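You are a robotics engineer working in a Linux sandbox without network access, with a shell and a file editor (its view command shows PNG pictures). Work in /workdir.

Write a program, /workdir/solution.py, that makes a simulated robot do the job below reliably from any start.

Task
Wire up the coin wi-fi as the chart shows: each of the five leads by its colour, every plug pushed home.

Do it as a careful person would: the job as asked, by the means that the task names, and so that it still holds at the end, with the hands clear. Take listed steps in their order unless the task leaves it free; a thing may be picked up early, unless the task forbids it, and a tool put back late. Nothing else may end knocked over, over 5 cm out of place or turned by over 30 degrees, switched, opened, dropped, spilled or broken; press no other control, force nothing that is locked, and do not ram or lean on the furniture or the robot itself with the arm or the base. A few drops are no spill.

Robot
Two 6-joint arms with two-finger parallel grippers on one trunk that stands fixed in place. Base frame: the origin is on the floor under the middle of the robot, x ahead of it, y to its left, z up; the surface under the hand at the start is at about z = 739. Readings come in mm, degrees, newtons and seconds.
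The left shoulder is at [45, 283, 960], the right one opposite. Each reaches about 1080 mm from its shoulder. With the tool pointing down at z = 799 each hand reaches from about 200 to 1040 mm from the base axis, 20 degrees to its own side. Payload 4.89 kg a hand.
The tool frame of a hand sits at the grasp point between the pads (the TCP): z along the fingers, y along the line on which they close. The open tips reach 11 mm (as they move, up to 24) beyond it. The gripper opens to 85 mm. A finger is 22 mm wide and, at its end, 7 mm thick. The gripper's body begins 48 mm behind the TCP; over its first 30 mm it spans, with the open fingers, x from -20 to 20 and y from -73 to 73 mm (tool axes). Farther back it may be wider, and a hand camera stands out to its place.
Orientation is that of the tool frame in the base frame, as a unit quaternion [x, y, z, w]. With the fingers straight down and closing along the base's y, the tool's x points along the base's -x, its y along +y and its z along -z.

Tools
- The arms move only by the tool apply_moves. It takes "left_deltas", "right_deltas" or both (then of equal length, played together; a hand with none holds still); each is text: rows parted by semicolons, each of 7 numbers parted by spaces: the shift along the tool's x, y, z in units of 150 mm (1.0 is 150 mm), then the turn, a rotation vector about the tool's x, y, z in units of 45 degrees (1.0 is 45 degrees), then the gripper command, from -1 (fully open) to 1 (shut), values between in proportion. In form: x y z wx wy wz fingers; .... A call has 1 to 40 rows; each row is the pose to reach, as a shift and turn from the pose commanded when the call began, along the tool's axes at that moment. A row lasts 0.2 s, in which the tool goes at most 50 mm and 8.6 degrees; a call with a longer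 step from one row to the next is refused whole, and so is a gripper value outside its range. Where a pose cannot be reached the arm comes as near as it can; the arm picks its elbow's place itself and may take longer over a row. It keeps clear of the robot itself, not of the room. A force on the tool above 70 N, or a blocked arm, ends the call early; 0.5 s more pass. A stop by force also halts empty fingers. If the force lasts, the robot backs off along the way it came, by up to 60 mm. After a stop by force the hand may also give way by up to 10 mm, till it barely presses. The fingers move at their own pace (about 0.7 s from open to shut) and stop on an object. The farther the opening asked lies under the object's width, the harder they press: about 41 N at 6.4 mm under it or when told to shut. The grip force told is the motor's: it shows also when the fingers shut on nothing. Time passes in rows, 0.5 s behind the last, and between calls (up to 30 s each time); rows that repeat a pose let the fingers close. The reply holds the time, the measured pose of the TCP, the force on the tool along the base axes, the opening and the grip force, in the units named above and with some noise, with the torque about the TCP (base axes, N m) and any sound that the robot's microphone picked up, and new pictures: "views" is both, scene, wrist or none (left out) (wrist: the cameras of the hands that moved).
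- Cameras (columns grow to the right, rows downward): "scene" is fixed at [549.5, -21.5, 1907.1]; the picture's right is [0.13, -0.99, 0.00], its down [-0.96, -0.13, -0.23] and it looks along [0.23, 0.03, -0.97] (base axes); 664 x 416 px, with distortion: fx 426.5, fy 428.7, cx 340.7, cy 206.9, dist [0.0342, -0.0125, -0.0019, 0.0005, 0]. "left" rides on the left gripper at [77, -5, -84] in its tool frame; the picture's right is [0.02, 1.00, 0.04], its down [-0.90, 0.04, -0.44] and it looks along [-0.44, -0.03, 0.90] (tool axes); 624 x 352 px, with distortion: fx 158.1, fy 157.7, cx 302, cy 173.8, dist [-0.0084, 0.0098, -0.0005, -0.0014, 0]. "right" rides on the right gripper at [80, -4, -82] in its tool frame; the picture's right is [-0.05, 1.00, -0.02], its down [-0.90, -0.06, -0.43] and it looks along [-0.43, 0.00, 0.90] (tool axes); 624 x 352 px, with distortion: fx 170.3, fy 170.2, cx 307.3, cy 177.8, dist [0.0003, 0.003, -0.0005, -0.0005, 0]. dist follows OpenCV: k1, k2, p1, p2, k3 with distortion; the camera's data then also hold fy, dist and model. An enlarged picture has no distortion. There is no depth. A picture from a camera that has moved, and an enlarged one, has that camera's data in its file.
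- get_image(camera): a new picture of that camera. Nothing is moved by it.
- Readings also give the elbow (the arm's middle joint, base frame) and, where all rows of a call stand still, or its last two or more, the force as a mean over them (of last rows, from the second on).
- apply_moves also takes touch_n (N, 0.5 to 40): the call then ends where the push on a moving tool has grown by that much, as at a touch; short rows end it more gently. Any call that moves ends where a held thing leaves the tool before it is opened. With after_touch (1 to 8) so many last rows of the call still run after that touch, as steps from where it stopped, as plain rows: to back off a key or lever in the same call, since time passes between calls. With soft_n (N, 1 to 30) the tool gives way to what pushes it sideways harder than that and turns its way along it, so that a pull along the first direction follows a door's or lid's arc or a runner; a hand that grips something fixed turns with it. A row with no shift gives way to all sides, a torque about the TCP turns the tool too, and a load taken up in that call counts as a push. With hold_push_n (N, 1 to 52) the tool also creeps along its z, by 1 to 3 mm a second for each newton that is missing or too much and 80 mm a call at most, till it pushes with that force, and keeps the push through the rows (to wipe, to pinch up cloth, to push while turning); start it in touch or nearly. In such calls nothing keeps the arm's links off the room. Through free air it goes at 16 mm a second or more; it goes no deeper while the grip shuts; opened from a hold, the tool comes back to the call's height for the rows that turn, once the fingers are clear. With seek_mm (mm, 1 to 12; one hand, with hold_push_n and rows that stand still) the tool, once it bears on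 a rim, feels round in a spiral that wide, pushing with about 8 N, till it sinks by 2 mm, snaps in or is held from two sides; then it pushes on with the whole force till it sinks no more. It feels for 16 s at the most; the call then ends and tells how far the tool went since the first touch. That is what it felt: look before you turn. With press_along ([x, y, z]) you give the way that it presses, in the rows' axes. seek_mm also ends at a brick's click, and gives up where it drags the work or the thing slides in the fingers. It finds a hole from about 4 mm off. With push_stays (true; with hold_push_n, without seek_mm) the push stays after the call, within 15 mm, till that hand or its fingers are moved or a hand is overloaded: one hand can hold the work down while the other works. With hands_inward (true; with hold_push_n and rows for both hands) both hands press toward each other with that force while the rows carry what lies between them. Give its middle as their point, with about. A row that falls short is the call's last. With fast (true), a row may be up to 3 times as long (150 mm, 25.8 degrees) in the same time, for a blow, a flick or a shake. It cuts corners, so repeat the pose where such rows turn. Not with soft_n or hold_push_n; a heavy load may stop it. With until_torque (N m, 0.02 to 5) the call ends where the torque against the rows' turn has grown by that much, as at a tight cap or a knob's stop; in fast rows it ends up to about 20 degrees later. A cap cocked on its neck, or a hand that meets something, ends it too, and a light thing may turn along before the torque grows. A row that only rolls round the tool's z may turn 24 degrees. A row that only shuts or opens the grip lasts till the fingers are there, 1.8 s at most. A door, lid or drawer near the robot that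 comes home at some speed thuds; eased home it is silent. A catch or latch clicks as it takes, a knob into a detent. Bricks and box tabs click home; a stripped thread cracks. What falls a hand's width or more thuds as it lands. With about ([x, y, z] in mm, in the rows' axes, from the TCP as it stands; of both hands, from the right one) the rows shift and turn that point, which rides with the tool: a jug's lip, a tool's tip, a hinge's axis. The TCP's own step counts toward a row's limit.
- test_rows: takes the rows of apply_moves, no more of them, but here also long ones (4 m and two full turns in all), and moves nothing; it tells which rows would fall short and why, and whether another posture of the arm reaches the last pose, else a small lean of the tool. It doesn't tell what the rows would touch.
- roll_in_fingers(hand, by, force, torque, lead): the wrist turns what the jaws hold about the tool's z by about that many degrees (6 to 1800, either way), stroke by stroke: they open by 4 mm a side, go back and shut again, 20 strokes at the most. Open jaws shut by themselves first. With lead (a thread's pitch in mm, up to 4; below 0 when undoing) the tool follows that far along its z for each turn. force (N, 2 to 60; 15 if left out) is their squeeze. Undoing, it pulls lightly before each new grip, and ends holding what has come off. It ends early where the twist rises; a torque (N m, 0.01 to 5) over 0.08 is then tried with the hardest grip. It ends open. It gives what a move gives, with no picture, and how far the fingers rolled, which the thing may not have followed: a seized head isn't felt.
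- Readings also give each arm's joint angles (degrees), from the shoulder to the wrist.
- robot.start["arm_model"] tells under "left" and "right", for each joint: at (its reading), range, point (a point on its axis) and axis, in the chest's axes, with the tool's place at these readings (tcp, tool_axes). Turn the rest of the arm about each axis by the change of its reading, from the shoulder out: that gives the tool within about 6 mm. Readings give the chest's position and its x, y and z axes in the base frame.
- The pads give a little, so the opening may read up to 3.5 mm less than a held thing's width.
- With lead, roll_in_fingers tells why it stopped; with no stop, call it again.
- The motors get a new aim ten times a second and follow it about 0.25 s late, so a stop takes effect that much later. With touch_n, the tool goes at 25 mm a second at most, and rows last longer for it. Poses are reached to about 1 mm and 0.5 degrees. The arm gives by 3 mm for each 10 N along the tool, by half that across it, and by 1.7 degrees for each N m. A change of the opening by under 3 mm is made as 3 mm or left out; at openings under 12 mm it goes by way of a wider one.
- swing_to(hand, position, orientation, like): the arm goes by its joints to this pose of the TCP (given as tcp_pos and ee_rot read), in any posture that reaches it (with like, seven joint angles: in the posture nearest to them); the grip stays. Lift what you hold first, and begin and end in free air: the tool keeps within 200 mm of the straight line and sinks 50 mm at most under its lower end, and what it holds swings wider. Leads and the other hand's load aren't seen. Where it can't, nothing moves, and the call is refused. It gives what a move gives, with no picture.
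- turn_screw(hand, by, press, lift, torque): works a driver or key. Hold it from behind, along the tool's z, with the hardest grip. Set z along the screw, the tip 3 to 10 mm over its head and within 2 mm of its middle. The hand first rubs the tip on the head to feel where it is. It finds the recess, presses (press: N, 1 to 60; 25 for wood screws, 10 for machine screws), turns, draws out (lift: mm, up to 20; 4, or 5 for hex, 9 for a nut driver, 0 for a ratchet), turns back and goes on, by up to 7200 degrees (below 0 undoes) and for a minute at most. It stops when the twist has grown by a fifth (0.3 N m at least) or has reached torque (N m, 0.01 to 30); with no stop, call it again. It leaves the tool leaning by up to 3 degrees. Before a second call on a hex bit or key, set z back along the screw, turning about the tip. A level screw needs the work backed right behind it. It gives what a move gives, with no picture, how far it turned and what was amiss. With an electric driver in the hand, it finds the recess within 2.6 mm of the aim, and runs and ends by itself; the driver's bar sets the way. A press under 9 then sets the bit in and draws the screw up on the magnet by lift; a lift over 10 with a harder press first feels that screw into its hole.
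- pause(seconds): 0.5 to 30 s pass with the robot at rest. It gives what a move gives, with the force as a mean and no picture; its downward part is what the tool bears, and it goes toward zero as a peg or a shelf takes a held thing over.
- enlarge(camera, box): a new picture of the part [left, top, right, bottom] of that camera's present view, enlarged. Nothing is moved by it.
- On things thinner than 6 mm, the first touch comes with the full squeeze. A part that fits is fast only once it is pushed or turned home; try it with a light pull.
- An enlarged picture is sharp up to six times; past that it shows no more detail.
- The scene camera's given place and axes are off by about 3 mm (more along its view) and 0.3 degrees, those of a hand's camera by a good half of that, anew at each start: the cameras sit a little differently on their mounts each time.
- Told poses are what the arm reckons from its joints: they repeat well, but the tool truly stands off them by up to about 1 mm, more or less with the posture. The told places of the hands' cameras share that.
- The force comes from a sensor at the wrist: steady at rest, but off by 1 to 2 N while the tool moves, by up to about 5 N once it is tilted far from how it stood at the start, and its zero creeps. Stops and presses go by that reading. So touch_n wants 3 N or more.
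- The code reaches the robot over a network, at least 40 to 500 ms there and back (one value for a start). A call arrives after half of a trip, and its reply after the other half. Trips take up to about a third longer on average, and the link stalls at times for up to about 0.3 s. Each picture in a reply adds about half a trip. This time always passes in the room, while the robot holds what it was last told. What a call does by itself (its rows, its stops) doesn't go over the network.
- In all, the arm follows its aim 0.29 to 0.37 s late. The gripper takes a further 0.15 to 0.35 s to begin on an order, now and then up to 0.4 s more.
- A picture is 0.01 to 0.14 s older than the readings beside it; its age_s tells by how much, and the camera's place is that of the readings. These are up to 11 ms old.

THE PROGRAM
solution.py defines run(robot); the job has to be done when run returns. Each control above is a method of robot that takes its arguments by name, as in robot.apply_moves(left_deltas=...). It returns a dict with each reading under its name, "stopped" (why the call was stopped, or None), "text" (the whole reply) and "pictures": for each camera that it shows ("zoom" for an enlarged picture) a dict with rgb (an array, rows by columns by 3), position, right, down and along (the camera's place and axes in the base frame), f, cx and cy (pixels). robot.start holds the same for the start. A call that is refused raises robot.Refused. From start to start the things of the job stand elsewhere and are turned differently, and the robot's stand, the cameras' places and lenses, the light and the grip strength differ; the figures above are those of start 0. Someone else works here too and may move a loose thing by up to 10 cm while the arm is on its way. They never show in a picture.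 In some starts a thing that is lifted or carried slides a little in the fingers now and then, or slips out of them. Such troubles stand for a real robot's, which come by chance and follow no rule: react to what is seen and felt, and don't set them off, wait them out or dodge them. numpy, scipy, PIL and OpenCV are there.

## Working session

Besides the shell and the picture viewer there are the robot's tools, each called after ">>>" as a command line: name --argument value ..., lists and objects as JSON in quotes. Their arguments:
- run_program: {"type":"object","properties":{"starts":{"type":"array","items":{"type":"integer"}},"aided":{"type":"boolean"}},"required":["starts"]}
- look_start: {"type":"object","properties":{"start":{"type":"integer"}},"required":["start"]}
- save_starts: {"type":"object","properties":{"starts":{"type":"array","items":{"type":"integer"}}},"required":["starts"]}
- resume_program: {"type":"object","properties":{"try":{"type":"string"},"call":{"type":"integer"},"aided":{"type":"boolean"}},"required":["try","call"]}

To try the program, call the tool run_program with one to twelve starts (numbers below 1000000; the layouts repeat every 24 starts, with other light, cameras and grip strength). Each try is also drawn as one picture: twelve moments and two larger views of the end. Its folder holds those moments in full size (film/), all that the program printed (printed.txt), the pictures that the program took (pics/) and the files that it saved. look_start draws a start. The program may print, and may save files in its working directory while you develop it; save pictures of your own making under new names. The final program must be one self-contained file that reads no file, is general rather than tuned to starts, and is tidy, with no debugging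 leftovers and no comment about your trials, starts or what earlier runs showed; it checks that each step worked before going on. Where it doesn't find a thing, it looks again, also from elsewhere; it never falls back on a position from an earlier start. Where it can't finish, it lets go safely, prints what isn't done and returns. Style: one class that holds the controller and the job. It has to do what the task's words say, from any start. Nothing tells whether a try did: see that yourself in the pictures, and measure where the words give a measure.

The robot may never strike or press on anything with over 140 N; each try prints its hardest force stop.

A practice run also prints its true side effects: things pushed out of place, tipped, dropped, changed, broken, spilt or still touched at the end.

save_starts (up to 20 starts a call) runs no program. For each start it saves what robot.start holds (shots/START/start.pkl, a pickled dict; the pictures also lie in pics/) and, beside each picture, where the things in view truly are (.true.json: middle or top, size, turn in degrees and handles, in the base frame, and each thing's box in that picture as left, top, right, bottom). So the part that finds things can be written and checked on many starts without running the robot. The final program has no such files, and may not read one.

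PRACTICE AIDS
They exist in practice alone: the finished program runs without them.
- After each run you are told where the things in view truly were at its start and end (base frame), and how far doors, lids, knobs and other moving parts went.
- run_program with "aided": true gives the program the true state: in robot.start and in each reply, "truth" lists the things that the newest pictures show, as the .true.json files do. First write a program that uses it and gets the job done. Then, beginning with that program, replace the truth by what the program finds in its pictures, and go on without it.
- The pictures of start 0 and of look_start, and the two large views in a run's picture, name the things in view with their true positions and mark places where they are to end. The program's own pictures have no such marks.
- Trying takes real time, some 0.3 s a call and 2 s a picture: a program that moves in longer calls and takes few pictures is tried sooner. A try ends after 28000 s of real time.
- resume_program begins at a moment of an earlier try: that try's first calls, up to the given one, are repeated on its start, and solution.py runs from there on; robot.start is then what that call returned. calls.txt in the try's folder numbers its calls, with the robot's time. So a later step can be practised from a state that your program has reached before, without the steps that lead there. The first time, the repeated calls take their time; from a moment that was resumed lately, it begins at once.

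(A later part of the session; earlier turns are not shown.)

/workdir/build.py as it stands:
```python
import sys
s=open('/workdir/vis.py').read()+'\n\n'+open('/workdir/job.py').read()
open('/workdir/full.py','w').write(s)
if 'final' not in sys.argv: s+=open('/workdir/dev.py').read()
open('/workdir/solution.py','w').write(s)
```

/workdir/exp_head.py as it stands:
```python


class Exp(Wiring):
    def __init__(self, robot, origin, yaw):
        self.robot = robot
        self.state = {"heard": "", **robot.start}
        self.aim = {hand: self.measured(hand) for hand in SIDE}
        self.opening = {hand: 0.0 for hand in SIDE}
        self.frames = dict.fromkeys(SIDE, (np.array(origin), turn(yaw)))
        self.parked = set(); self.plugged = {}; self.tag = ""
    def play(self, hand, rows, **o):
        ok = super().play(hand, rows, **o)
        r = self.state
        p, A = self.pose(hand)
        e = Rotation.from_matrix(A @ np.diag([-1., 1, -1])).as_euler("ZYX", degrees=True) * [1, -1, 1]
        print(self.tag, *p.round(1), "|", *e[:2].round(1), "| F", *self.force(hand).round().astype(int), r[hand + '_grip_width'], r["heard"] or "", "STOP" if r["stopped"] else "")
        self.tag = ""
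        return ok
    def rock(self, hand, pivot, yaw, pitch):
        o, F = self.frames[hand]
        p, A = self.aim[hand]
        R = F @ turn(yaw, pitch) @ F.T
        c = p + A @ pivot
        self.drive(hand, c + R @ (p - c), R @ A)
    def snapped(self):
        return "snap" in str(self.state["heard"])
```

```bash
cd /workdir && wc -l vis.py job.py dev.py build.py exp_head.py && cat job.py
```

```text
  409 vis.py
  715 job.py
   84 dev.py
    5 build.py
   26 exp_head.py
 1239 total
SIDE = {"left": 1, "right": -1}
OTHER = {"left": "right", "right": "left"}
FINGER = 24.3
CORD = 335.0
TABLE_GUESS = 740.0
SOCKETS = {place: colour for colour, places in CHART.items() for place in places}
WALLS = np.concatenate([
    part.reshape(-1, 3) for y0, y1, depth, height in UNITS.values() for part in (
        grid([0], np.linspace(y0, y1, 24), np.linspace(0, height, 18)),
        grid(np.linspace(0, depth, 14), np.linspace(y0, y1, 24), [height]),
        grid(np.linspace(0, depth, 14), [y0, y1], np.linspace(0, height, 18)))])


def unit_of(socket):
    return next(name for name, (y0, y1, _, _) in UNITS.items() if y0 < socket < y1)


def tool_axes(yaw=0.0, tilt=0.0):
    """Fingers down, closing across the direction yaw, their tips swung that way by tilt."""
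    return turn(yaw, tilt) @ np.diag([-1.0, 1.0, -1.0])


def spare_reach(hand, position, axes):
    """How much farther (mm) the arm could stretch than this pose in the base frame asks."""
    wrist = position - 242 * axes[:, 2] - [60, 420 * SIDE[hand], 960]
    heading = np.arctan2(wrist[1], wrist[0]) + SIDE[hand] * np.arcsin(min(133 / np.hypot(*wrist[:2]), 1))
    along, across, _ = turn(np.degrees(heading)).T
    link = np.cross(axes[:, 2], across)
    rest = wrist - 100 * link / np.linalg.norm(link)
    return 817 - np.hypot(rest @ along, rest[2])


def clearance(position, axes, opening, points):
    """About the least distance from the gripper, with its camera, to any of the points."""
    x, y, z = ((points - position) @ axes).T
    levels = [-98, -82, -80, -70, -45, -22, -15, 17, 20]
    half = opening / 2
    wide = np.interp(z, levels, [40, 40, 64 + half / 7, 64 + half / 7, 44 + half / 1.6, 32 + half,
                                 14 + half, 14 + half, 7 + half])
    thick = np.interp(z, levels, [38, 20, 20, 19, 15, 14, 11, 11, 11])
    return min(np.max([abs(x) - thick, abs(y) - wide, z - FINGER], 0).min(),
               np.max([abs(x + 42) - 11, abs(y) - 18, abs(z + 101) - 20], 0).min(),
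               np.max([abs(x - 70) - 30, abs(y) - 24, abs(z + 100) - 21], 0).min())


def grasp_pose(point, yaw, tilt):
    """The tool pose whose fingers stand on the top, with the middle of their ends over the point."""
    axes = tool_axes(yaw, tilt)
    return np.r_[point[:2], 11 * np.sin(np.radians(abs(tilt)))] - FINGER * axes[:, 2], axes


def body_point(plug):
    """Where the fingers take a plug so that they stay clear of the unit when it is home."""
    return plug.place - 16 * turn(plug.yaw)[:, 0]


def clutter(plan, layer, point, yaw, along, across):
    """Area (mm2) that a layer covers in two strips, one on each side of a line through the point."""
    side = np.arange(*across, 1.0)
    return read_plan(plan, layer, grid(np.arange(*along, 1.0), np.r_[side, -side], [0])[:, :, 0]
                     @ turn(yaw).T + point).sum()


def in_the_way(plan, plug, opening):
    """For each colour, the area of that lead that lies over the plug or where the fingers go."""
    kind = KIND[plug.colour]
    areas = []
    for colour, layer in zip(COLOURS, plan.leads):
        area = clutter(plan, layer, plug.place, plug.yaw, (-30, -3), (kind.width / 2 + 3, opening / 2 + 9))
        if colour != plug.colour:
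            end = -2 if colour == "black" else kind.nose
            area += clutter(plan, layer, plug.place, plug.yaw, (-kind.length, end), (0.5, kind.width / 2 + 2))
        areas.append(area)
    return np.array(areas)


def gap_shown(view, socket):
    """How far from its unit a view from above shows the body of the socket's plug to end; 30 if it shows none."""
    sleeves = grid(np.arange(-42, -32), socket + np.arange(-5, 6), [SOCKET_Z])[:, :, 0]
    shown = sample(view.leads[COLOURS.index(SOCKETS[socket])], project(view, sleeves)).mean(0)
    if shown.max() < 0.4:
        return 30.0
    ridge = grid(np.arange(-20, 4, 0.25), shown @ sleeves[0, :, 1] / shown.sum() + np.arange(-1.5, 2), [SOCKET_Z + 6])
    colour = np.log(sample(view.rgb.astype(np.float32), project(view, ridge[:, :, 0])).mean(1) + 12)
    change = np.linalg.norm(colour[6:] - colour[:-6], axis=1)
    return -ridge[3 + np.argmax(change > min(0.35, 0.9 * change.max())), 0, 0, 0]


def cord_between(first, second):
    """Points along a cord between two plugs, each given as (front, yaw), as seen from above."""
    backs = [-turn(yaw)[:2, 0] for _, yaw in (first, second)]
    ends = [np.asarray(front)[:2] + 39 * back for (front, _), back in zip((first, second), backs)]
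    t = np.linspace(0, 1, 40)[:, None]
    for handle in range(20, 260, 10):
        curve = (ends[0] * (1 - t) ** 2 * (1 + 2 * t) + ends[1] * t ** 2 * (3 - 2 * t)
                 + 3 * handle * t * (1 - t) * (backs[0] * (1 - t) + backs[1] * t))
        if np.linalg.norm(np.diff(curve, axis=0), axis=1).sum() > CORD - 15:
            break
    return curve


def hindrance(plug, cord, sockets):
    """From 0 to 1, how far a plugged lead would keep the fingers from a loose plug."""
    line = plug.place[:2] + np.outer(np.arange(-45, 11, 5), turn(plug.yaw)[:2, 0])
    gap = np.linalg.norm(line[:, None] - cord, axis=2).min()
    room = clearance(*grasp_pose(body_point(plug), plug.yaw, 22), 28, np.concatenate([seated(y) for y in sockets]))
    return max(ramp(gap, 40, 15), ramp(room, 12, 0))


def next_plug(plan, plugs, plugged):
    """The first of the order of plugs in which the leads get least in each other's way."""
    count = len(plugs)
    mates = {colour: [k for k in range(count) if plugs[k].colour == colour] for colour in COLOURS}
    costs = {}
    for lead, (colour, own) in enumerate(mates.items()):
        loose = [ramp(in_the_way(plan, plug, 26)[lead], 10, 40) for plug in plugs]
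        for mask in range(1 << len(own)):
            done = [k for n, k in enumerate(own) if mask >> n & 1]
            sockets = [y for y in CHART[colour] if y in plugged] + [plugs[k].socket for k in done]
            left = [plugs[k] for k in own if k not in done]
            ends = [((0, y), 0) for y in sockets] + [(plug.place, plug.yaw) for plug in left]
            cost = np.zeros(count)
            if sockets and len(ends) == 2:
                cord = cord_between(*ends)
                cost += [hindrance(plug, cord if plug.colour != colour else cord[:20], sockets) for plug in plugs]
            cost += np.multiply(loose, 0.5 if not done else 0.25 if left else 0.0)
            if not sockets and len(own) == 2:
                for k, other in (own, own[::-1]):
                    outward = np.sign(plugs[k].socket - plugs[other].socket)
                    span = (plugs[k].socket - plugs[other].place[1]) * outward
                    cost[k] += ramp(span, 30, -30) + 0.7 * ramp(span, 220, 330)
            costs[colour, sum(1 << k for k in done)] = cost
    masks = {colour: sum(1 << k for k in own) for colour, own in mates.items()}
    best = {(1 << count) - 1: (0.0, None)}
    for done in range((1 << count) - 2, -1, -1):
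        cost = np.minimum(sum(costs[colour, done & mask] for colour, mask in masks.items()), 1.5)
        early = 1 + 0.03 * (count - bin(done).count("1"))
        best[done] = min((best[done | 1 << k][0] + early * (cost[k] + plugs[k].doubt)
                          + (early - 1) * -plugs[k].place[0] / 300, k) for k in range(count) if not done >> k & 1)
    return plugs[best[0][1]]


class Wiring:
    """Drives the two arms and wires the units. Places are told in the row's frame: its origin is on the
    top under the timer's middle socket, x points into the units and y along them to the left."""

    def __init__(self, robot):
        self.robot = robot
        self.state = dict(robot.start)
        self.aim = {hand: self.measured(hand) for hand in SIDE}
        self.opening = {hand: 85.0 for hand in SIDE}
        self.cameras = {hand: make_view(robot.start["pictures"][hand], *self.aim[hand]) for hand in SIDE}
        self.frames = {name: (np.zeros(3), np.eye(3)) for name in ("left", "right", "scene")}
        self.parked = set()
        self.tints = None
        self.plan = None
        self.plugged = {}
        self.setbacks = []
        self.tows = dict.fromkeys(COLOURS, 0)

    # Moving

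    def measured(self, hand):
        """The tool's pose in the base frame."""
        return (np.array(self.state[hand + "_tcp_pos"], float),
                Rotation.from_quat(self.state[hand + "_ee_rot"]).as_matrix())

    def pose(self, hand):
        origin, frame = self.frames[hand]
        position, axes = self.measured(hand)
        return (position - origin) @ frame, frame.T @ axes

    def in_base(self, hand, position, axes):
        origin, frame = self.frames[hand]
        return origin + frame @ position, frame @ axes

    def reach(self, hand, position, axes):
        return spare_reach(hand, *self.in_base(hand, position, axes))

    def force(self, hand):
        return np.array(self.state[hand + "_ft_force"], float) @ self.frames[hand][1]

    def play(self, hand, rows, **options):
        fingers = 1 - 2 * self.opening[hand] / 85
        text = "; ".join(" ".join(f"{value:.5f}" for value in (*row, fingers)) for row in rows)
        reply = self.robot.apply_moves(**{hand + "_deltas": text}, **options)
        self.state = {**self.state, "heard": "", **reply}
        if reply["stopped"]:
            self.aim[hand] = self.measured(hand)
        return not reply["stopped"]

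    def drive(self, hand, position, axes, step=40.0, rest=0, **options):
        """Moves the tool straight to a pose in the base frame; tells whether it got there unstopped."""
        start, start_axes = self.aim[hand]
        shift = (position - start) @ start_axes
        spin = Rotation.from_matrix(start_axes.T @ axes).as_rotvec(degrees=True)
        count = int(min(40 - rest, 1 + max(np.linalg.norm(shift) / step, np.linalg.norm(spin) / 7)))
        shares = np.minimum(np.arange(1, count + rest + 1) / count, 1)
        self.aim[hand] = position, axes
        self.parked.discard(hand)
        if not self.play(hand, np.outer(shares, np.r_[shift / 150, spin / 45]), **options):
            return False
        if np.linalg.norm(shift) < 8 or np.linalg.norm(self.force(hand)) > 5:
            return True
        now, now_axes = self.measured(hand)
        arrived = np.linalg.norm(now - position) < 8
        share = 0.5 if arrived else 1.0
        lag = Rotation.from_matrix(axes.T @ now_axes).as_rotvec()
        self.aim[hand] = position + share * (now - position), axes @ Rotation.from_rotvec(share * lag).as_matrix()
        return arrived

    def go(self, hand, position, axes, **options):
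        return self.drive(hand, *self.in_base(hand, position, axes), **options)

    def shift(self, hand, by, **options):
        position, axes = self.aim[hand]
        return self.drive(hand, position + self.frames[hand][1] @ by, axes, **options)

    def grip(self, hand, opening):
        self.opening[hand] = opening
        self.play(hand, np.zeros((1, 6)))
        return self.state[hand + "_grip_width"]

    def withdraw(self, hand):
        """Draws the empty fingers back along their length till they are above the leads. A cord that catches
        on them is slackened first."""
        for _ in range(8):
            position, axes = self.pose(hand)
            if position[2] > 160 or self.go(hand, position - axes[:, 2] * (185 - position[2]), axes, step=5, touch_n=4):
                return
            slack = 15 * AHEAD * (clearance(position, axes, 40, WALLS) > 25) - UP * min(12, max(position[2] - 45, 0))
            self.shift(hand, slack, step=3, touch_n=6)

    def park(self, hand):
        if hand not in self.parked:
            self.withdraw(hand)
            self.drive(hand, np.array([350.0, 450 * SIDE[hand], 1050]), tool_axes())
            self.parked.add(hand)

    def touch_down(self, hand, position, axes):
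        """Lowers the fingers along their length onto the top; tells how far above the pose they touched."""
        down = axes[:, 2] / -axes[2, 2]
        self.go(hand, position - 9 * down, axes, step=5, touch_n=5)
        if not self.state["stopped"]:
            self.go(hand, position + 7 * down, axes, step=1.2, touch_n=3)
        return self.pose(hand)[0][2] - position[2]

    # Looking

    def zoom(self, name, point, scale):
        """An enlarged view round a point, with about that many mm to a pixel."""
        if name == "scene":
            camera = make_view(self.robot.start["pictures"]["scene"], *self.frames[name])
        else:
            position, axes = self.pose(name)
            mount = self.cameras[name]
            camera = Record(**{**vars(mount), "eye": position + axes @ mount.eye, "axes": axes @ mount.axes})
        size = np.array(camera.rgb.shape[1::-1])
        half = size / 2 * np.clip(scale * camera.f[0] / ((point - camera.eye) @ camera.axes[:, 2]), 1 / 6, 1)
        middle = np.clip(project(camera, point), half, size - half)
        reply = self.robot.enlarge(camera=name, box=[int(round(edge)) for edge in (*middle - half, *middle + half)])
        view = make_view(reply["pictures"]["zoom"], *self.frames[name])
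        if name != "scene":
            view.rows = int(project(view, view.eye + axes @ [-60, 0, 100])[1])
        return view

    def look_at(self, hand, point, distance, slant, scale, off_axis):
        """Brings the hand's camera to see the point at that slant from the vertical; None if out of reach."""
        for more, nearer in ((0, 1.0), (0, 0.85), (8, 0.85), (16, 0.85), (24, 0.85)):
            axes = tool_axes(0, slant + more - off_axis)
            eye = point - distance * nearer * tool_axes(0, slant + more)[:, 2]
            position = eye - axes @ self.cameras[hand].eye
            if self.reach(hand, position, axes) > 12 and clearance(position, axes, 85, WALLS) > 20:
                self.park(OTHER[hand])
                self.go(hand, position, axes, rest=2)
                return self.zoom(hand, point, scale)
        return None

    def overviews(self):
        """Pictures that should show the whole row: the scene camera's, then each hand's."""
        yield self.robot.get_image(camera="scene")["pictures"]["scene"]
        for hand, side in SIDE.items():
            self.parked.discard(hand)
            self.drive(hand, np.array([560.0, 150 * side - 50, 1200]), tool_axes(0, 15), rest=2)
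            picture = self.robot.get_image(camera=hand)["pictures"][hand]
            self.park(hand)
            yield picture

    def locate_row(self):
        for picture in self.overviews():
            pose, score = find_row(make_view(picture), TABLE_GUESS)
            if score > 0.4:
                self.frames = dict.fromkeys(self.frames, (np.r_[pose[:2], TABLE_GUESS], turn(pose[2])))
                if self.measure_sockets(pose[2]):
                    return True
        return False

    def measure_sockets(self, yaw):
        """Fits the row's frame to the sockets, for each hand as its own camera sees them."""
< truncated lines 307-434 >
...se(hand), 50, self.obstacles()) > 2:
            self.grip(hand, 50)
            self.opening[hand] = 32
        self.withdraw(hand)

    def loops(self, plan):
        """The layer of the leads that are plugged in at both ends, through which the fingers must not sweep."""
        return plan.leads[[self.ends_in(colour) == 2 for colour in COLOURS]].sum(0)

    def free_spot(self, plug, fingers, behind, near):
        """A clear place for a plug that the fingers hold this far behind its front, within its cord's length."""
        plan, own, loops = self.plan, COLOURS.index(plug.colour), self.loops(self.plan)
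        taken = np.minimum(plan.leads.sum(0) - plan.leads[own] + 0.2 * ~plan.seen, 1).astype(np.float32)
        anchors = [np.array([-60, y, 6]) for y in CHART[plug.colour] if y in self.plugged]

        def cost(spot):
            held = spot - behind * AHEAD
            way = held - fingers
            swept = clutter(plan, loops, fingers, bearing(way[1::-1]), (0, np.hypot(*way[:2]) + 10), (0.5, 16))
            return (clutter(plan, taken, spot, 0, (-40, 20), (0.5, 24))
                    + 0.3 * clutter(plan, taken, spot, 0, (-60, 30), (24, 40)) + 3 * swept * (fingers[2] < 30)
                    + np.linalg.norm(spot - near) + 0.3 * abs(spot[1] - plug.socket) + 10 * max(-265 - held[0], 0)
                    + sum(20 * max(np.linalg.norm(held - anchor) + behind - CORD + 15, 0) for anchor in anchors)
                    + 400 * ramp(np.linalg.norm(spot - plug.place), 45, 25))

        return min(grid(np.arange(-200, -55, 12), near[1] + np.arange(-150, 151, 15), [6]).reshape(-1, 3), key=cost)

    def tow_grasps(self, hand, plug, plan):
        """The places on a plug's rear and its cord where the fingers can take it, the clearest first."""
        kind, ahead = KIND[plug.colour], turn(plug.yaw)[:, 0]
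        places = [(behind, plug.place - behind * ahead, plug.yaw, kind.width) for behind in (22, 33)]
        places += [(44 + 5 * k, point, yaw, 5.0) for k, (point, yaw) in enumerate(trace_cord(plan, plug, 160))][1:-3]
        leads, own, loops = plan.leads.sum(0), plan.leads[COLOURS.index(plug.colour)], self.loops(self.plan)
        grasps = []
        for behind, point, heading, width in places:
            heading = (heading + 180) % 360 - 180
            flip = 180 * np.sign(heading) * (abs(heading) > 105)
            area = (clutter(plan, leads, point, heading, (-14, 15), (width / 2 + 3, width / 2 + 17))
                    + clutter(plan, leads - own, point, heading, (-14, 15), (0.5, width / 2 + 3))
                    + 0.3 * clutter(self.plan, loops, point, heading, (-65, 0), (0.5, 16)))
            for tilt in (0, 12):
                position, axes = grasp_pose(point, heading - flip, tilt)
                if self.reach(hand, position, axes) > 12 and clearance(position, axes, width + 14, self.obstacles()) > 4:
                    grasps.append(Record(cost=area + 0.25 * behind + tilt, behind=behind, point=point,
                                         heading=heading, flip=flip, tilt=tilt, opening=width + 14))
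                    break
        return sorted(grasps, key=lambda grasp: grasp.cost)

    def tow(self, hand, plug, plan):
        """Draws a plug that can't be taken where it lies to a clear place, by its rear or by its cord."""
        grasps = self.tow_grasps(hand, plug, plan)
        if not grasps:
            return False
        grasp = grasps[2 * max(self.failures(plug) - 1, 0) % len(grasps)]
        yaw, last_yaw = grasp.heading - grasp.flip, -grasp.flip / 2
        gap = self.pinch(hand, *grasp_pose(grasp.point, yaw, grasp.tilt), grasp.opening)
        caught = gap is not None and gap > 1.5
        if caught:
            self.tows[plug.colour] += 1
            spot = self.free_spot(plug, grasp.point, grasp.behind, plug.place - 65 * turn(plug.yaw)[:, 0])
            out, end = grasp.point - 25 * turn(grasp.heading)[:, 0] * (not grasp.flip), spot - grasp.behind * AHEAD
            for point, heading, height in ((out, yaw, 8), (end + 20 * AHEAD, last_yaw, 12), (end, last_yaw, 5)):
                start = self.pose(hand)[0]
                position, axes = grasp_pose(point, heading, grasp.tilt)
                if not self.go(hand, position + height * UP, axes, step=5, touch_n=5):
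                    back = (start - self.pose(hand)[0]) * [1, 1, 0]
                    self.shift(hand, back * min(1, 20 / (np.linalg.norm(back) + 1)), step=5, touch_n=8)
                    break
        self.leave_lying(hand)
        return caught

    def put_down(self, hand, plug, held):
        """Lays the held plug on a clear place of the top."""
        position, axes = self.pose(hand)
        spot = self.free_spot(plug, position, 39, (position + axes @ held.front) * [1, 1, 0] - 90 * AHEAD)
        axes = tool_axes(0, held.tilt)
        position = spot - axes @ held.front
        self.go(hand, position + 65 * UP, axes, step=10, touch_n=8)
        self.shift(hand, (position[2] - 4 - self.pose(hand)[0][2]) * UP, step=3, touch_n=4)
        self.leave_lying(hand)

    def holds(self, hand, colour):
        return abs(self.state[hand + "_grip_width"] - KIND[colour].width) < 1.5

    def true_up(self, hand, error):
        """Corrects the place of a hand's camera, and all that it measured, across the fingers."""
        origin, frame = self.frames[hand]
        self.frames[hand] = origin - error * frame[:, 1], frame
        self.cameras[hand].eye = self.cameras[hand].eye - error * LEFT

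    def check_hold(self, hand, plug, held):
        """Shows the held plug to the camera; gives the hold, or None if it won't do. A yellow plug is shown in
        front of the black unit, since it looks like wood where it mirrors the others."""
        stop = np.array([-85, np.clip(plug.socket, 150, 200) if plug.colour == "yellow" else plug.socket, 72])
        if not (self.go(hand, stop - tool_axes() @ held.front, tool_axes(), step=10, touch_n=8, rest=1)
                and self.holds(hand, plug.colour)):
            return None
        view, mount = self.zoom(hand, stop - 18 * AHEAD, 0.16), self.cameras[hand]
        view.eye, view.axes = mount.eye, mount.axes
        seen = fit_held(view, plug.colour, held)
        if seen.score < 0.3:
            return held
        if seen.score > 0.5:
            self.true_up(hand, 0.7 * seen.front[1])
            seen.front[1] *= 0.3
        home = self.home_pose(plug.socket, seen)
        return seen if clearance(*home, 22, WALLS) > 0 and self.reach(hand, *home) > 3 else None

    def ease_off(self, hand):
        """Gives way to the force on the tool."""
        self.shift(hand, self.force(hand) * [0.3, 0.15, 0.15], step=3.0)

    def gap(self, hand, held):
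        """How far the held plug should be from home."""
        position, axes = self.pose(hand)
        return -(position + axes @ held.front)[0]

    def push(self, hand, held, rim=np.inf, most=46):
        """Pushes the held plug, harder step by step, till it snaps home, slides in the fingers or shows that it
        is stuck on the socket's rim, at that gap. Tells whether it snapped."""
        for _ in range(16):
            force, gap = self.force(hand), self.gap(hand, held)
            if "snap" in str(self.state["heard"]) or -force[0] > (12 if gap > rim else most) or gap < -4:
                break
            self.shift(hand, (2.5 if -force[0] < 20 else 1.6) * AHEAD + force * [0, 0.12, 0.15], step=1.0)
        snapped = "snap" in str(self.state["heard"])
        if snapped:
            self.shift(hand, 0.7 * AHEAD)
        self.ease_off(hand)
        return snapped

    def in_socket(self, hand):
        """Whether the held plug's nose is held from both sides."""
        forces = []
        for by in (2, -4, 2):
            self.shift(hand, by * LEFT, step=2)
            forces.append(self.force(hand)[1])
        return forces[1] - forces[0] > 7

    def feel_for_socket(self, hand, held, nose, search):
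        axes = tool_axes(0, held.tilt)
        self.play(hand, np.zeros((3, 6)), hold_push_n=9, seek_mm=search, press_along=list(axes[0]),
                  about=list(held.front + nose * axes[0]))
        self.aim[hand] = self.measured(hand)

    def push_anew(self, hand, socket, held, most=46):
        """Takes the plug that stands in a socket with a fresh grip and pushes; tells whether it snapped."""
        position, axes = self.home_pose(socket, held)
        self.grip(hand, KIND[SOCKETS[socket]].width + 12)
        if not self.go(hand, position - 5 * AHEAD, axes, step=5, touch_n=5):
            return False
        self.grip(hand, 0)
        fresh = Record(front=held.front + 2 * axes[0], tilt=held.tilt)
        return self.holds(hand, SOCKETS[socket]) and self.push(hand, fresh, most=most)

    def resists_pull(self, hand, held):
        """Draws the held plug back lightly; tells whether it is fast in its socket."""
        self.ease_off(hand)
        fast = not self.shift(hand, -5 * AHEAD, step=0.3, touch_n=3) and self.gap(hand, held) < 4
        self.ease_off(hand)
        return fast

    def push_home(self, hand, plug, held, search):
        """Feels the held plug into its socket and pushes it home; backs off and tells so if that fails."""
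        nose = KIND[plug.colour].nose
        home, axes = self.home_pose(plug.socket, held)
        before = home - (nose + 5) * AHEAD
        if (self.go(hand, before + [-10, 0, 22], axes, step=10, touch_n=10)
                and self.go(hand, before, axes, step=5, touch_n=8, rest=1) and self.holds(hand, plug.colour)):
            self.shift(hand, before - self.pose(hand)[0])
            self.shift(hand, home - before, step=1.0, touch_n=3.5)
            rim = max(self.gap(hand, held) - 1.5, nose - 4)
            if self.push(hand, held, rim):
                return True
            if not self.in_socket(hand):
                self.feel_for_socket(hand, held, nose, search)
                if self.push(hand, held, rim):
                    return True
            elif self.gap(hand, held) > rim - 1 and self.push(hand, held):
                return True
            if self.in_socket(hand) and (self.push_anew(hand, plug.socket, held) or self.resists_pull(hand, held)):
                return True
        self.shift(hand, -20 * AHEAD, step=3, touch_n=15)
        return False

    def plug_in(self, hand, plug, tilt):
        """Lifts the gripped plug and plugs it in. If two tries fail it is laid down again."""
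        position, axes = self.pose(hand)
        taken = Record(front=(plug.place - position) @ axes * [1, 0, 1], tilt=tilt)
        self.go(hand, position - 70 * axes[:, 2], axes, step=10, touch_n=8)
        for search, believable in ((4, np.inf), (7, 8)):
            seen = self.check_hold(hand, plug, taken)
            if seen is None:
                break
            held = seen if abs(seen.tilt - tilt) < believable else taken
            if self.push_home(hand, plug, held, search):
                self.plugged[plug.socket] = hand, held
                self.let_go(hand)
                return True
        if self.state[hand + "_grip_width"] > 1.5:
            self.put_down(hand, plug, taken)
        else:
            self.let_go(hand)
        return False

    def fetch(self, plug):
        """Takes one loose plug to its socket, or at least to a place where it can be taken."""
        def spare(hand):
            grasp = self.plug_grasp(hand, plug)
            return 1000 + min(grasp.spare, 150) - 4 * grasp.tilt if grasp else self.reach(hand, plug.place, tool_axes())

        hand = max(SIDE, key=lambda hand: spare(hand) + 0.01 * self.reach(hand, plug.place, tool_axes()))
        plug, plan = self.look_closely(hand, plug)
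        if plug is None:
            return False
        grasp, width = self.plug_grasp(hand, plug), KIND[plug.colour].width
        openings = [width + more for more in (18, 14, 10)
                    if in_the_way(plan, plug, width + more).sum() < 15 + 15 * self.tows[plug.colour] ** 2]
        if grasp is None or not openings or self.failures(plug) % 3 == 2:
            return self.tow(hand, plug, plan)
        if self.pinch(hand, grasp.position, grasp.axes, openings[0]) is None or not self.holds(hand, plug.colour):
            self.leave_lying(hand)
            return False
        return self.plug_in(hand, plug, grasp.tilt)

    def press_on(self, socket):
        """Pushes a socket's plug home once more; False if the fingers find no plug there."""
        hand, held = self.plugged[socket]
        position, axes = self.home_pose(socket, held)
        self.park(OTHER[hand])
        self.go(hand, position - 130 * axes[:, 2], axes)
        self.push_anew(hand, socket, held, most=30)
        there = self.state[hand + "_grip_width"] > 6
        self.let_go(hand)
        return there

    def inspect_plugs(self):
        """The sockets whose plug is missing or stands out farther than its neighbours."""
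        doubtful = []
        for group in np.array_split(sorted(SOCKETS), 3)[::1 if "left" in self.parked else -1]:
            spot = np.array([-30, group.mean(), SOCKET_Z])
            view = self.look_at(self.hand_for(spot), spot, 340, 10, 0.5, off_axis=5)
            gaps = np.full(len(group), 30.0)
            if view is not None:
                segment(read_colours(view, ()), self.tints)
                gaps = np.array([gap_shown(view, socket) for socket in group])
            doubtful += group[gaps > min(np.median(gaps) + 1.8, 5)].tolist()
        return doubtful

    def wire(self):
        """Plugs in lead after lead till all ten plugs are seen or felt to be home."""
        for hand in SIDE:
            self.park(hand)
        if not self.locate_row():
            return
        misses = 0
        for _ in range(40):
            plugs = self.survey(misses // 2 % 3)
            plug = next_plug(self.plan, plugs, self.plugged) if plugs else None
            if plug and self.fetch(plug):
                misses = 0
            else:
                misses += 1
                self.setbacks += [(plug.colour, plug.place)] if plug else []
            if len(self.plugged) == len(SOCKETS):
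                for socket in self.inspect_plugs():
                    if not self.press_on(socket):
                        del self.plugged[socket]
            if len(self.plugged) == len(SOCKETS) or misses > 11:
                break

    def finish(self):
        """Lets go, takes the hands clear and tells what isn't done."""
        for hand in SIDE:
            if self.opening[hand] == 0:
                self.let_go(hand)
            self.park(hand)
        for socket, colour in SOCKETS.items():
            if socket not in self.plugged:
                print(f"Not done: the {colour} lead is not plugged into the {unit_of(socket)} unit.")


def run(robot):
    wiring = Wiring(robot)
    try:
        wiring.wire()
    except robot.Refused as refusal:
        print(f"Stopped, as the robot refused a call: {refusal}")
    wiring.finish()
```

```bash
cd /workdir && cat exp_head.py build.py dev.py ex.sh; tail -80 solution.py
```

```text
class Exp(Wiring):
    def __init__(self, robot, origin, yaw):
        self.robot = robot
        self.state = {"heard": "", **robot.start}
        self.aim = {hand: self.measured(hand) for hand in SIDE}
        self.opening = {hand: 0.0 for hand in SIDE}
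        self.frames = dict.fromkeys(SIDE, (np.array(origin), turn(yaw)))
        self.parked = set(); self.plugged = {}; self.tag = ""
    def play(self, hand, rows, **o):
        ok = super().play(hand, rows, **o)
        r = self.state
        p, A = self.pose(hand)
        e = Rotation.from_matrix(A @ np.diag([-1., 1, -1])).as_euler("ZYX", degrees=True) * [1, -1, 1]
        print(self.tag, *p.round(1), "|", *e[:2].round(1), "| F", *self.force(hand).round().astype(int), r[hand + '_grip_width'], r["heard"] or "", "STOP" if r["stopped"] else "")
        self.tag = ""
        return ok
    def rock(self, hand, pivot, yaw, pitch):
        o, F = self.frames[hand]
        p, A = self.aim[hand]
        R = F @ turn(yaw, pitch) @ F.T
        c = p + A @ pivot
        self.drive(hand, c + R @ (p - c), R @ A)
    def snapped(self):
        return "snap" in str(self.state["heard"])
import sys
s=open('/workdir/vis.py').read()+'\n\n'+open('/workdir/job.py').read()
open('/workdir/full.py','w').write(s)
if 'final' not in sys.argv: s+=open('/workdir/dev.py').read()
open('/workdir/solution.py','w').write(s)


# ---- development logging ----
import pickle, time, traceback, inspect
_LOG = []
_F = open("log.txt", "w")
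def _say(*a):
    print(*a, file=_F, flush=True)
def _fmt(v):
    if isinstance(v, Record):
        return "{" + " ".join(f"{k}={_fmt(x)}" for k, x in vars(v).items() if k not in ("axes", "rgb", "cells", "leads", "seen", "offset", "top", "light")) + "}" if not hasattr(v, "cells") and not hasattr(v, "rgb") else "<v>"
    if isinstance(v, np.ndarray):
        return str(np.round(v, 1).tolist()) if v.size <= 5 else "M"
    if isinstance(v, (float, np.floating)):
        return f"{v:.2f}"
    if isinstance(v, (list, tuple)):
        return "[" + ", ".join(_fmt(x) for x in v) + "]"
    return str(v)
class _Tap:
    def __init__(s, r):
        s.r, s.start, s.Refused, s.n, s.last = r, r.start, r.Refused, 0, None
    def __getattr__(s, name):
        def call(**k):
            s.n += 1
            s.last = getattr(s.r, name)(**k)
            return s.last
        return call
class _Dev(Wiring):
    depth = 0
    def truth(self, who):
        T = self.robot.last.get("truth") or []
        T = T["things"] if isinstance(T, dict) else T
        o, A = self.frames[who]
        yaw = np.degrees(np.arctan2(A[1, 0], A[0, 0]))
        return [dict(colour=t["name"].split()[0], centre=(np.array(t["centre"]) - o) @ A, yaw=(t["yaw"] + 90 - yaw + 180) % 360 - 180, tilt=t["tilt"], z=t["foot_top_z"]) for t in T if "plug" in t["name"]]
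    def zoom(self, name, point, scale):
        v = super().zoom(name, point, scale)
        stack = [f.function for f in inspect.stack(0) if f.function not in ("zoom", "wrapped", "look_at", "<listcomp>", "top_views")]
        fr = [f for f in inspect.stack(0) if f.function in ("check_hold", "look_closely")]
        extra = {k: Record(**vars(x)) for k, x in fr[0].frame.f_locals.items() if k in ("plug", "held")} if fr else {}
        _LOG.append(dict(tag=stack[0], name=name, call=self.robot.n, view=Record(**vars(v)), truth=self.truth(name), point=point, plugged=set(self.plugged), tints=self.tints,
                         pose=None if name == "scene" else self.pose(name), mount=None if name == "scene" else Record(**{**vars(self.cameras[name]), "rgb": None}), **extra))
        _say("  " * self.depth + f"#{self.robot.n} zoom {name} {stack[0]}")
        return v
    def play(self, hand, rows, **o):
        ok = super().play(hand, rows, **o)
        r = self.state
        p, A = self.pose(hand)
        e = Rotation.from_matrix(A @ np.diag([-1., 1, -1])).as_euler("ZYX", degrees=True) * [1, -1, 1]
        _say("  " * self.depth + f"#{self.robot.n} {hand[0]} t={r['t']:.0f} p={_fmt(p)} ypr={_fmt(e)} F={_fmt(self.force(hand))} w={r[hand + '_grip_width']}", r.get("heard") or "", (r["stopped"] or "")[:110].replace("stopped in ", "").replace("the force on the tool changed by as much as was asked", "TOUCH").split(";")[0], "SEEK" if "seek_mm" in o else "")
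        return ok
def _wrap(name):
    f = getattr(Wiring, name)
    def wrapped(self, *a, **k):
        _say("  " * self.depth + f"> {name} {_fmt(a)} {k or ''}")
        self.depth += 1
        try:
            r = f(self, *a, **k)
        finally:
            self.depth -= 1
        _say("  " * self.depth + f"< {name} {_fmt(r) if name != 'survey' else ' '.join(f'{p.colour[0]}{p.socket}({p.place[0]:.0f},{p.place[1]:.0f},{p.yaw:.0f},{p.score:.2f})' for p in r)}")
        return r
    setattr(_Dev, name, wrapped)
for _n in "locate_row survey look_closely pinch tow put_down check_hold push_home fetch inspect_plugs free_spot topple press_on resists_pull push_anew in_socket withdraw".split():
    if hasattr(Wiring, _n):
        _wrap(_n)
_lh = gap_shown
def gap_shown(view, socket):
    r = _lh(view, socket)
    _say(f"    home? {socket} {r:.1f}, True")
    return r
def run(robot):
    w = _Dev(_Tap(robot))
    try:
        w.wire()
        w.finish()
    except Exception:
        _say(traceback.format_exc()); print(traceback.format_exc()[-300:])
    finally:
        _say("frames", {k: (v[0].round(1).tolist(), round(float(np.degrees(np.arctan2(v[1][1, 0], v[1][0, 0]))), 2)) for k, v in w.frames.items()})
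        for e in _LOG:
            e["view"].rgb = cv2.imencode(".jpg", e["view"].rgb, [cv2.IMWRITE_JPEG_QUALITY, 97, cv2.IMWRITE_JPEG_SAMPLING_FACTOR, cv2.IMWRITE_JPEG_SAMPLING_FACTOR_444])[1]
        pickle.dump(dict(log=_LOG, frames=w.frames), open("log.pkl", "wb"))
        print("plugged", len(w.plugged), "setbacks", len(w.setbacks))
#!/bin/bash
# ex.sh run from to
awk -v a="#$2" -v b="#$3" '$1==a{p=1} p{print} $1==b{exit}' runs/$1/log.txt | sed 's/^ *//; s/\.0,/,/g; s/, /,/g' | cut -c1-${4:-135}
                for socket in self.inspect_plugs():
                    if not self.press_on(socket):
                        del self.plugged[socket]
            if len(self.plugged) == len(SOCKETS) or misses > 11:
                break

    def finish(self):
        """Lets go, takes the hands clear and tells what isn't done."""
        for hand in SIDE:
            if self.opening[hand] == 0:
                self.let_go(hand)
            self.park(hand)
        for socket, colour in SOCKETS.items():
            if socket not in self.plugged:
                print(f"Not done: the {colour} lead is not plugged into the {unit_of(socket)} unit.")


def run(robot):
    wiring = Wiring(robot)
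    try:
        wiring.wire()
    except robot.Refused as refusal:
        print(f"Stopped, as the robot refused a call: {refusal}")
    wiring.finish()


class Exp(Wiring):
    def __init__(self, robot, origin, yaw):
        self.robot = robot
        self.state = {"heard": "", **robot.start}
        self.aim = {hand: self.measured(hand) for hand in SIDE}
        self.opening = {hand: 0.0 for hand in SIDE}
        self.frames = dict.fromkeys(SIDE, (np.array(origin), turn(yaw)))
        self.parked = set(); self.plugged = {}; self.tag = ""
    def play(self, hand, rows, **o):
        ok = super().play(hand, rows, **o)
        r = self.state
        p, A = self.pose(hand)
        e = Rotation.from_matrix(A @ np.diag([-1., 1, -1])).as_euler("ZYX", degrees=True) * [1, -1, 1]
        print(self.tag, *p.round(1), "|", *e[:2].round(1), "| F", *self.force(hand).round().astype(int), r[hand + '_grip_width'], r["heard"] or "", "STOP" if r["stopped"] else "")
        self.tag = ""
        return ok
    def rock(self, hand, pivot, yaw, pitch):
        o, F = self.frames[hand]
        p, A = self.aim[hand]
        R = F @ turn(yaw, pitch) @ F.T
        c = p + A @ pivot
        self.drive(hand, c + R @ (p - c), R @ A)
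    def snapped(self):
        return "snap" in str(self.state["heard"])
def run(robot):
    fr = {'left': ([839.1, -293.7, 731.9], -11.86), 'right': ([837.8, -293.4, 736.3], -11.86), 'scene': ([838.4, -293.7, 734.1], -11.86)}
    w = Exp(robot, *fr["left"]); h = "left"
    front = np.array([-16.6, -0.1, 28.0]); socket = 225
    for _ in range(9):
        if -w.force(h)[0] > 22 or w.snapped(): break
        w.shift(h, 2.5 * AHEAD + w.force(h) * [0, 0.12, 0.15], step=1.0)
    w.ease_off(h)
    w.grip(h, 24)
    A = tool_axes(0, 18.8)
    corner = np.array([-11, 0, FINGER - 3])
    w.go(h, np.array([-28.5 - 6.5, socket, SOCKET_Z]) - A @ corner, A, step=5, touch_n=5)
    w.grip(h, 0)
    for _ in range(14):
        if -w.force(h)[0] > 46 or w.snapped(): break
        w.shift(h, 2.5 * AHEAD, step=1.0)
    w.ease_off(h); w.grip(h, 24)
    p, A = w.home_pose(socket, Record(front=front, tilt=18.8))
    w.go(h, p - 5 * AHEAD, A, step=5, touch_n=5)
    w.grip(h, 0)
    for _ in range(9):
        if -w.force(h)[0] > 20 or w.snapped(): break
        w.shift(h, 2.5 * AHEAD + w.force(h) * [0, 0.12, 0.15], step=1.0)
    for yaw, pitch in ((0, -4), (0, 8), (0, -4), (4, 0), (-8, 0), (4, 0)):
        w.tag = f"rock {yaw} {pitch}:"
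        w.rock(h, front + 10 * tool_axes(0, 18.8)[0], yaw, pitch)
    w.ease_off(h)
    for _ in range(8):
        w.shift(h, -2.5 * AHEAD, step=1.0)
        if w.state["heard"]: break
```

```bash
cd /workdir && sed -n 300,440p job.py
```

```text
        origin, axes = self.frames["scene"]
        marks = []
        for k, (hand, side) in enumerate(SIDE.items()):
            for y in (335, 175, 0, -155)[::side][:3]:
                view = self.look_at(hand, np.array([0, y, SOCKET_Z]), 240, 55, 0.4, off_axis=26)
                marks += [(k, view, *found) for found in (find_sockets(view) if view else [])]
            self.park(hand)
        if len({y for _, _, y, _ in marks}) < 5:
            return False

        def misfit(fit):
            errors = [project(view, fit[3 * k:3 * k + 3] + turn(fit[6]) @ [0, y, SOCKET_Z]) - pixel
                      for k, view, y, pixel in marks]
            return np.concatenate(errors + [0.05 * (fit[:3] - fit[3:6])])

        fit = least_squares(misfit, np.zeros(7), loss="soft_l1")
        fit = least_squares(misfit, fit.x, loss="cauchy")
        if np.percentile(abs(fit.fun), 75) > 1.5:
            return False
        for name, shift in (("left", fit.x[:3]), ("right", fit.x[3:6]), ("scene", (fit.x[:3] + fit.x[3:6]) / 2)):
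            self.frames[name] = origin + axes @ shift, turn(yaw + fit.x[6])
        return True

    def hand_for(self, point):
        """The hand that is out already if it reaches well over the point, else the one that reaches best."""
        return max(SIDE, key=lambda hand: min(self.reach(hand, point + 380 * UP - 50 * AHEAD, tool_axes()), 60)
                   + 15 * (hand not in self.parked))

    def top_views(self, viewpoint):
        """Views that together show the top in front of the row, from one of three viewpoints."""
        if viewpoint == 1:
            for hand in SIDE:
                self.park(hand)
            return [self.zoom("scene", np.array([-120.0, y, 0]), 0.8) for y in (-260, -40, 180, 420)]
        places, slant = ((-190, 100, 390), 8) if viewpoint == 0 else ((-300, -50, 220, 480), 28)
        spots = [np.array([-125.0, y, 0]) for y in places][::1 if "left" in self.parked else -1]
        return [self.look_at(self.hand_for(spot), spot, 470, slant, 0.95, off_axis=8) for spot in spots]

    def ends_in(self, colour):
        return sum(socket in self.plugged for socket in CHART[colour])

    def loose_plugs(self, plan):
        """For each colour, what looks like a loose plug in the plan."""
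        plugs = {colour: find_plugs(plan, colour) if self.ends_in(colour) < 2 else [] for colour in COLOURS}
        mark_noses(plan, sum(plugs.values(), []))
        return plugs

    def survey(self, viewpoint):
        """The loose plugs, each with the socket that it is to go into."""
        views = [read_colours(view, self.plugged) for view in self.top_views(viewpoint) if view]
        if self.tints is None and views:
            self.tints = learn_tints(views)
        self.plan = plan_of([segment(view, self.tints) for view in views], -300, 90, *TOP[2:], 1.5)
        loose, plugs = self.loose_plugs(self.plan), []
        for colour, sockets in CHART.items():
            free = sorted(set(sockets) - set(self.plugged))
            found = sorted(loose[colour], key=lambda plug: 0.06 * self.failures(plug) - plug.score)[:len(free)]
            if len(found) == 2:
                left = sum(turn(plug.yaw)[:, 1] for plug in found) + [0, 0.3, 0]
                found.sort(key=lambda plug: plug.place @ left)
            elif found:
                free.sort(key=lambda y: abs(y - found[0].place[1]))
            for plug, socket in zip(found, free):
                plug.socket = socket
                plug.doubt = (2 * max(self.failures(plug) - 1, 0) + 5 * (len(found) < len(free))
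                              + 10 * ramp(plug.score, 0.55, 0.3))
                plugs.append(plug)
        return plugs

    def failures(self, plug):
        return sum(colour == plug.colour and np.linalg.norm(place - plug.place) < 25 for colour, place in self.setbacks)

    def look_closely(self, hand, plug):
        """The plug as the hand's camera finds it, and the plan round it; (None, None) if it isn't there."""
        middle = plug.place - 80 * turn(np.clip(plug.yaw, -75, 75))[:, 0]
        view = self.look_at(hand, middle, 330, 6, 0.72, off_axis=8)
        if view is None:
            return None, None
        segment(read_colours(view, self.plugged), self.tints)
        x, y = plug.place[:2]
        plan = plan_of([view], x - 220, x + 110, y - 220, y + 220, 1.0)
        found = [each for each in self.loose_plugs(plan)[plug.colour] if np.linalg.norm(each.place - plug.place) < 40]
        if not found:
            return None, None
        fit = fit_lying(view, max(found, key=lambda each: each.score - np.linalg.norm(each.place - plug.place) / 100))
        fit.socket = plug.socket
        return fit, plan

    # Handling

    def obstacles(self):
        return np.concatenate([WALLS] + [seated(y) for y in self.plugged])

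    def home_pose(self, socket, held):
        """The tool pose with the held plug home."""
        axes = tool_axes(0, held.tilt)
        return np.array([0, socket, SOCKET_Z]) - axes @ held.front, axes

    def plug_grasp(self, hand, plug):
        """The most upright grasp that can also bring the plug home, or None. The gripper leans away from the
        units, most of all from the tall timer."""
        for tilt in range(25 if unit_of(plug.socket) == "timer" else 18, 36, 4):
            position, axes = grasp_pose(body_point(plug), plug.yaw, tilt)
            home = self.home_pose(plug.socket, Record(front=(plug.place - position) @ axes, tilt=tilt))
            spare = min(self.reach(hand, position, axes), self.reach(hand, *home))
            if spare > 20 and abs(plug.yaw) < 160 and clearance(position, axes, 28, self.obstacles()) > 3:
                return Record(spare=spare, position=position, axes=axes, tilt=tilt)
        return None

    def pinch(self, hand, position, axes, opening):
        """Sets the fingers on the top and shuts them; gives their gap, or None if they met something else."""
        self.opening[hand] = opening
        self.go(hand, position - 130 * axes[:, 2], axes)
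        self.go(hand, position - 70 * axes[:, 2], axes, step=20)
        if self.touch_down(hand, position, axes) > 5:
            return None
        self.shift(hand, 0.8 * UP)
        return self.grip(hand, 0)

    def let_go(self, hand):
        self.grip(hand, min(self.state[hand + "_grip_width"] + 12, 85))
        self.withdraw(hand)

    def leave_lying(self, hand):
        """Lets go on the top. The fingers open wide just above it, so that nothing rides up wedged between them."""
        self.grip(hand, min(self.state[hand + "_grip_width"] + 12, 35))
        self.shift(hand, 12 * UP, step=3, touch_n=5)
        if clearance(*self.pose(hand), 50, self.obstacles()) > 2:
            self.grip(hand, 50)
            self.opening[hand] = 32
        self.withdraw(hand)

    def loops(self, plan):
        """The layer of the leads that are plugged in at both ends, through which the fingers must not sweep."""
        return plan.leads[[self.ends_in(colour) == 2 for colour in COLOURS]].sum(0)

    def free_spot(self, plug, fingers, behind, near):
        """A clear place for a plug that the fingers hold this far behind its front, within its cord's length."""
        plan, own, loops = self.plan, COLOURS.index(plug.colour), self.loops(self.plan)
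        taken = np.minimum(plan.leads.sum(0) - plan.leads[own] + 0.2 * ~plan.seen, 1).astype(np.float32)
        anchors = [np.array([-60, y, 6]) for y in CHART[plug.colour] if y in self.plugged]
```

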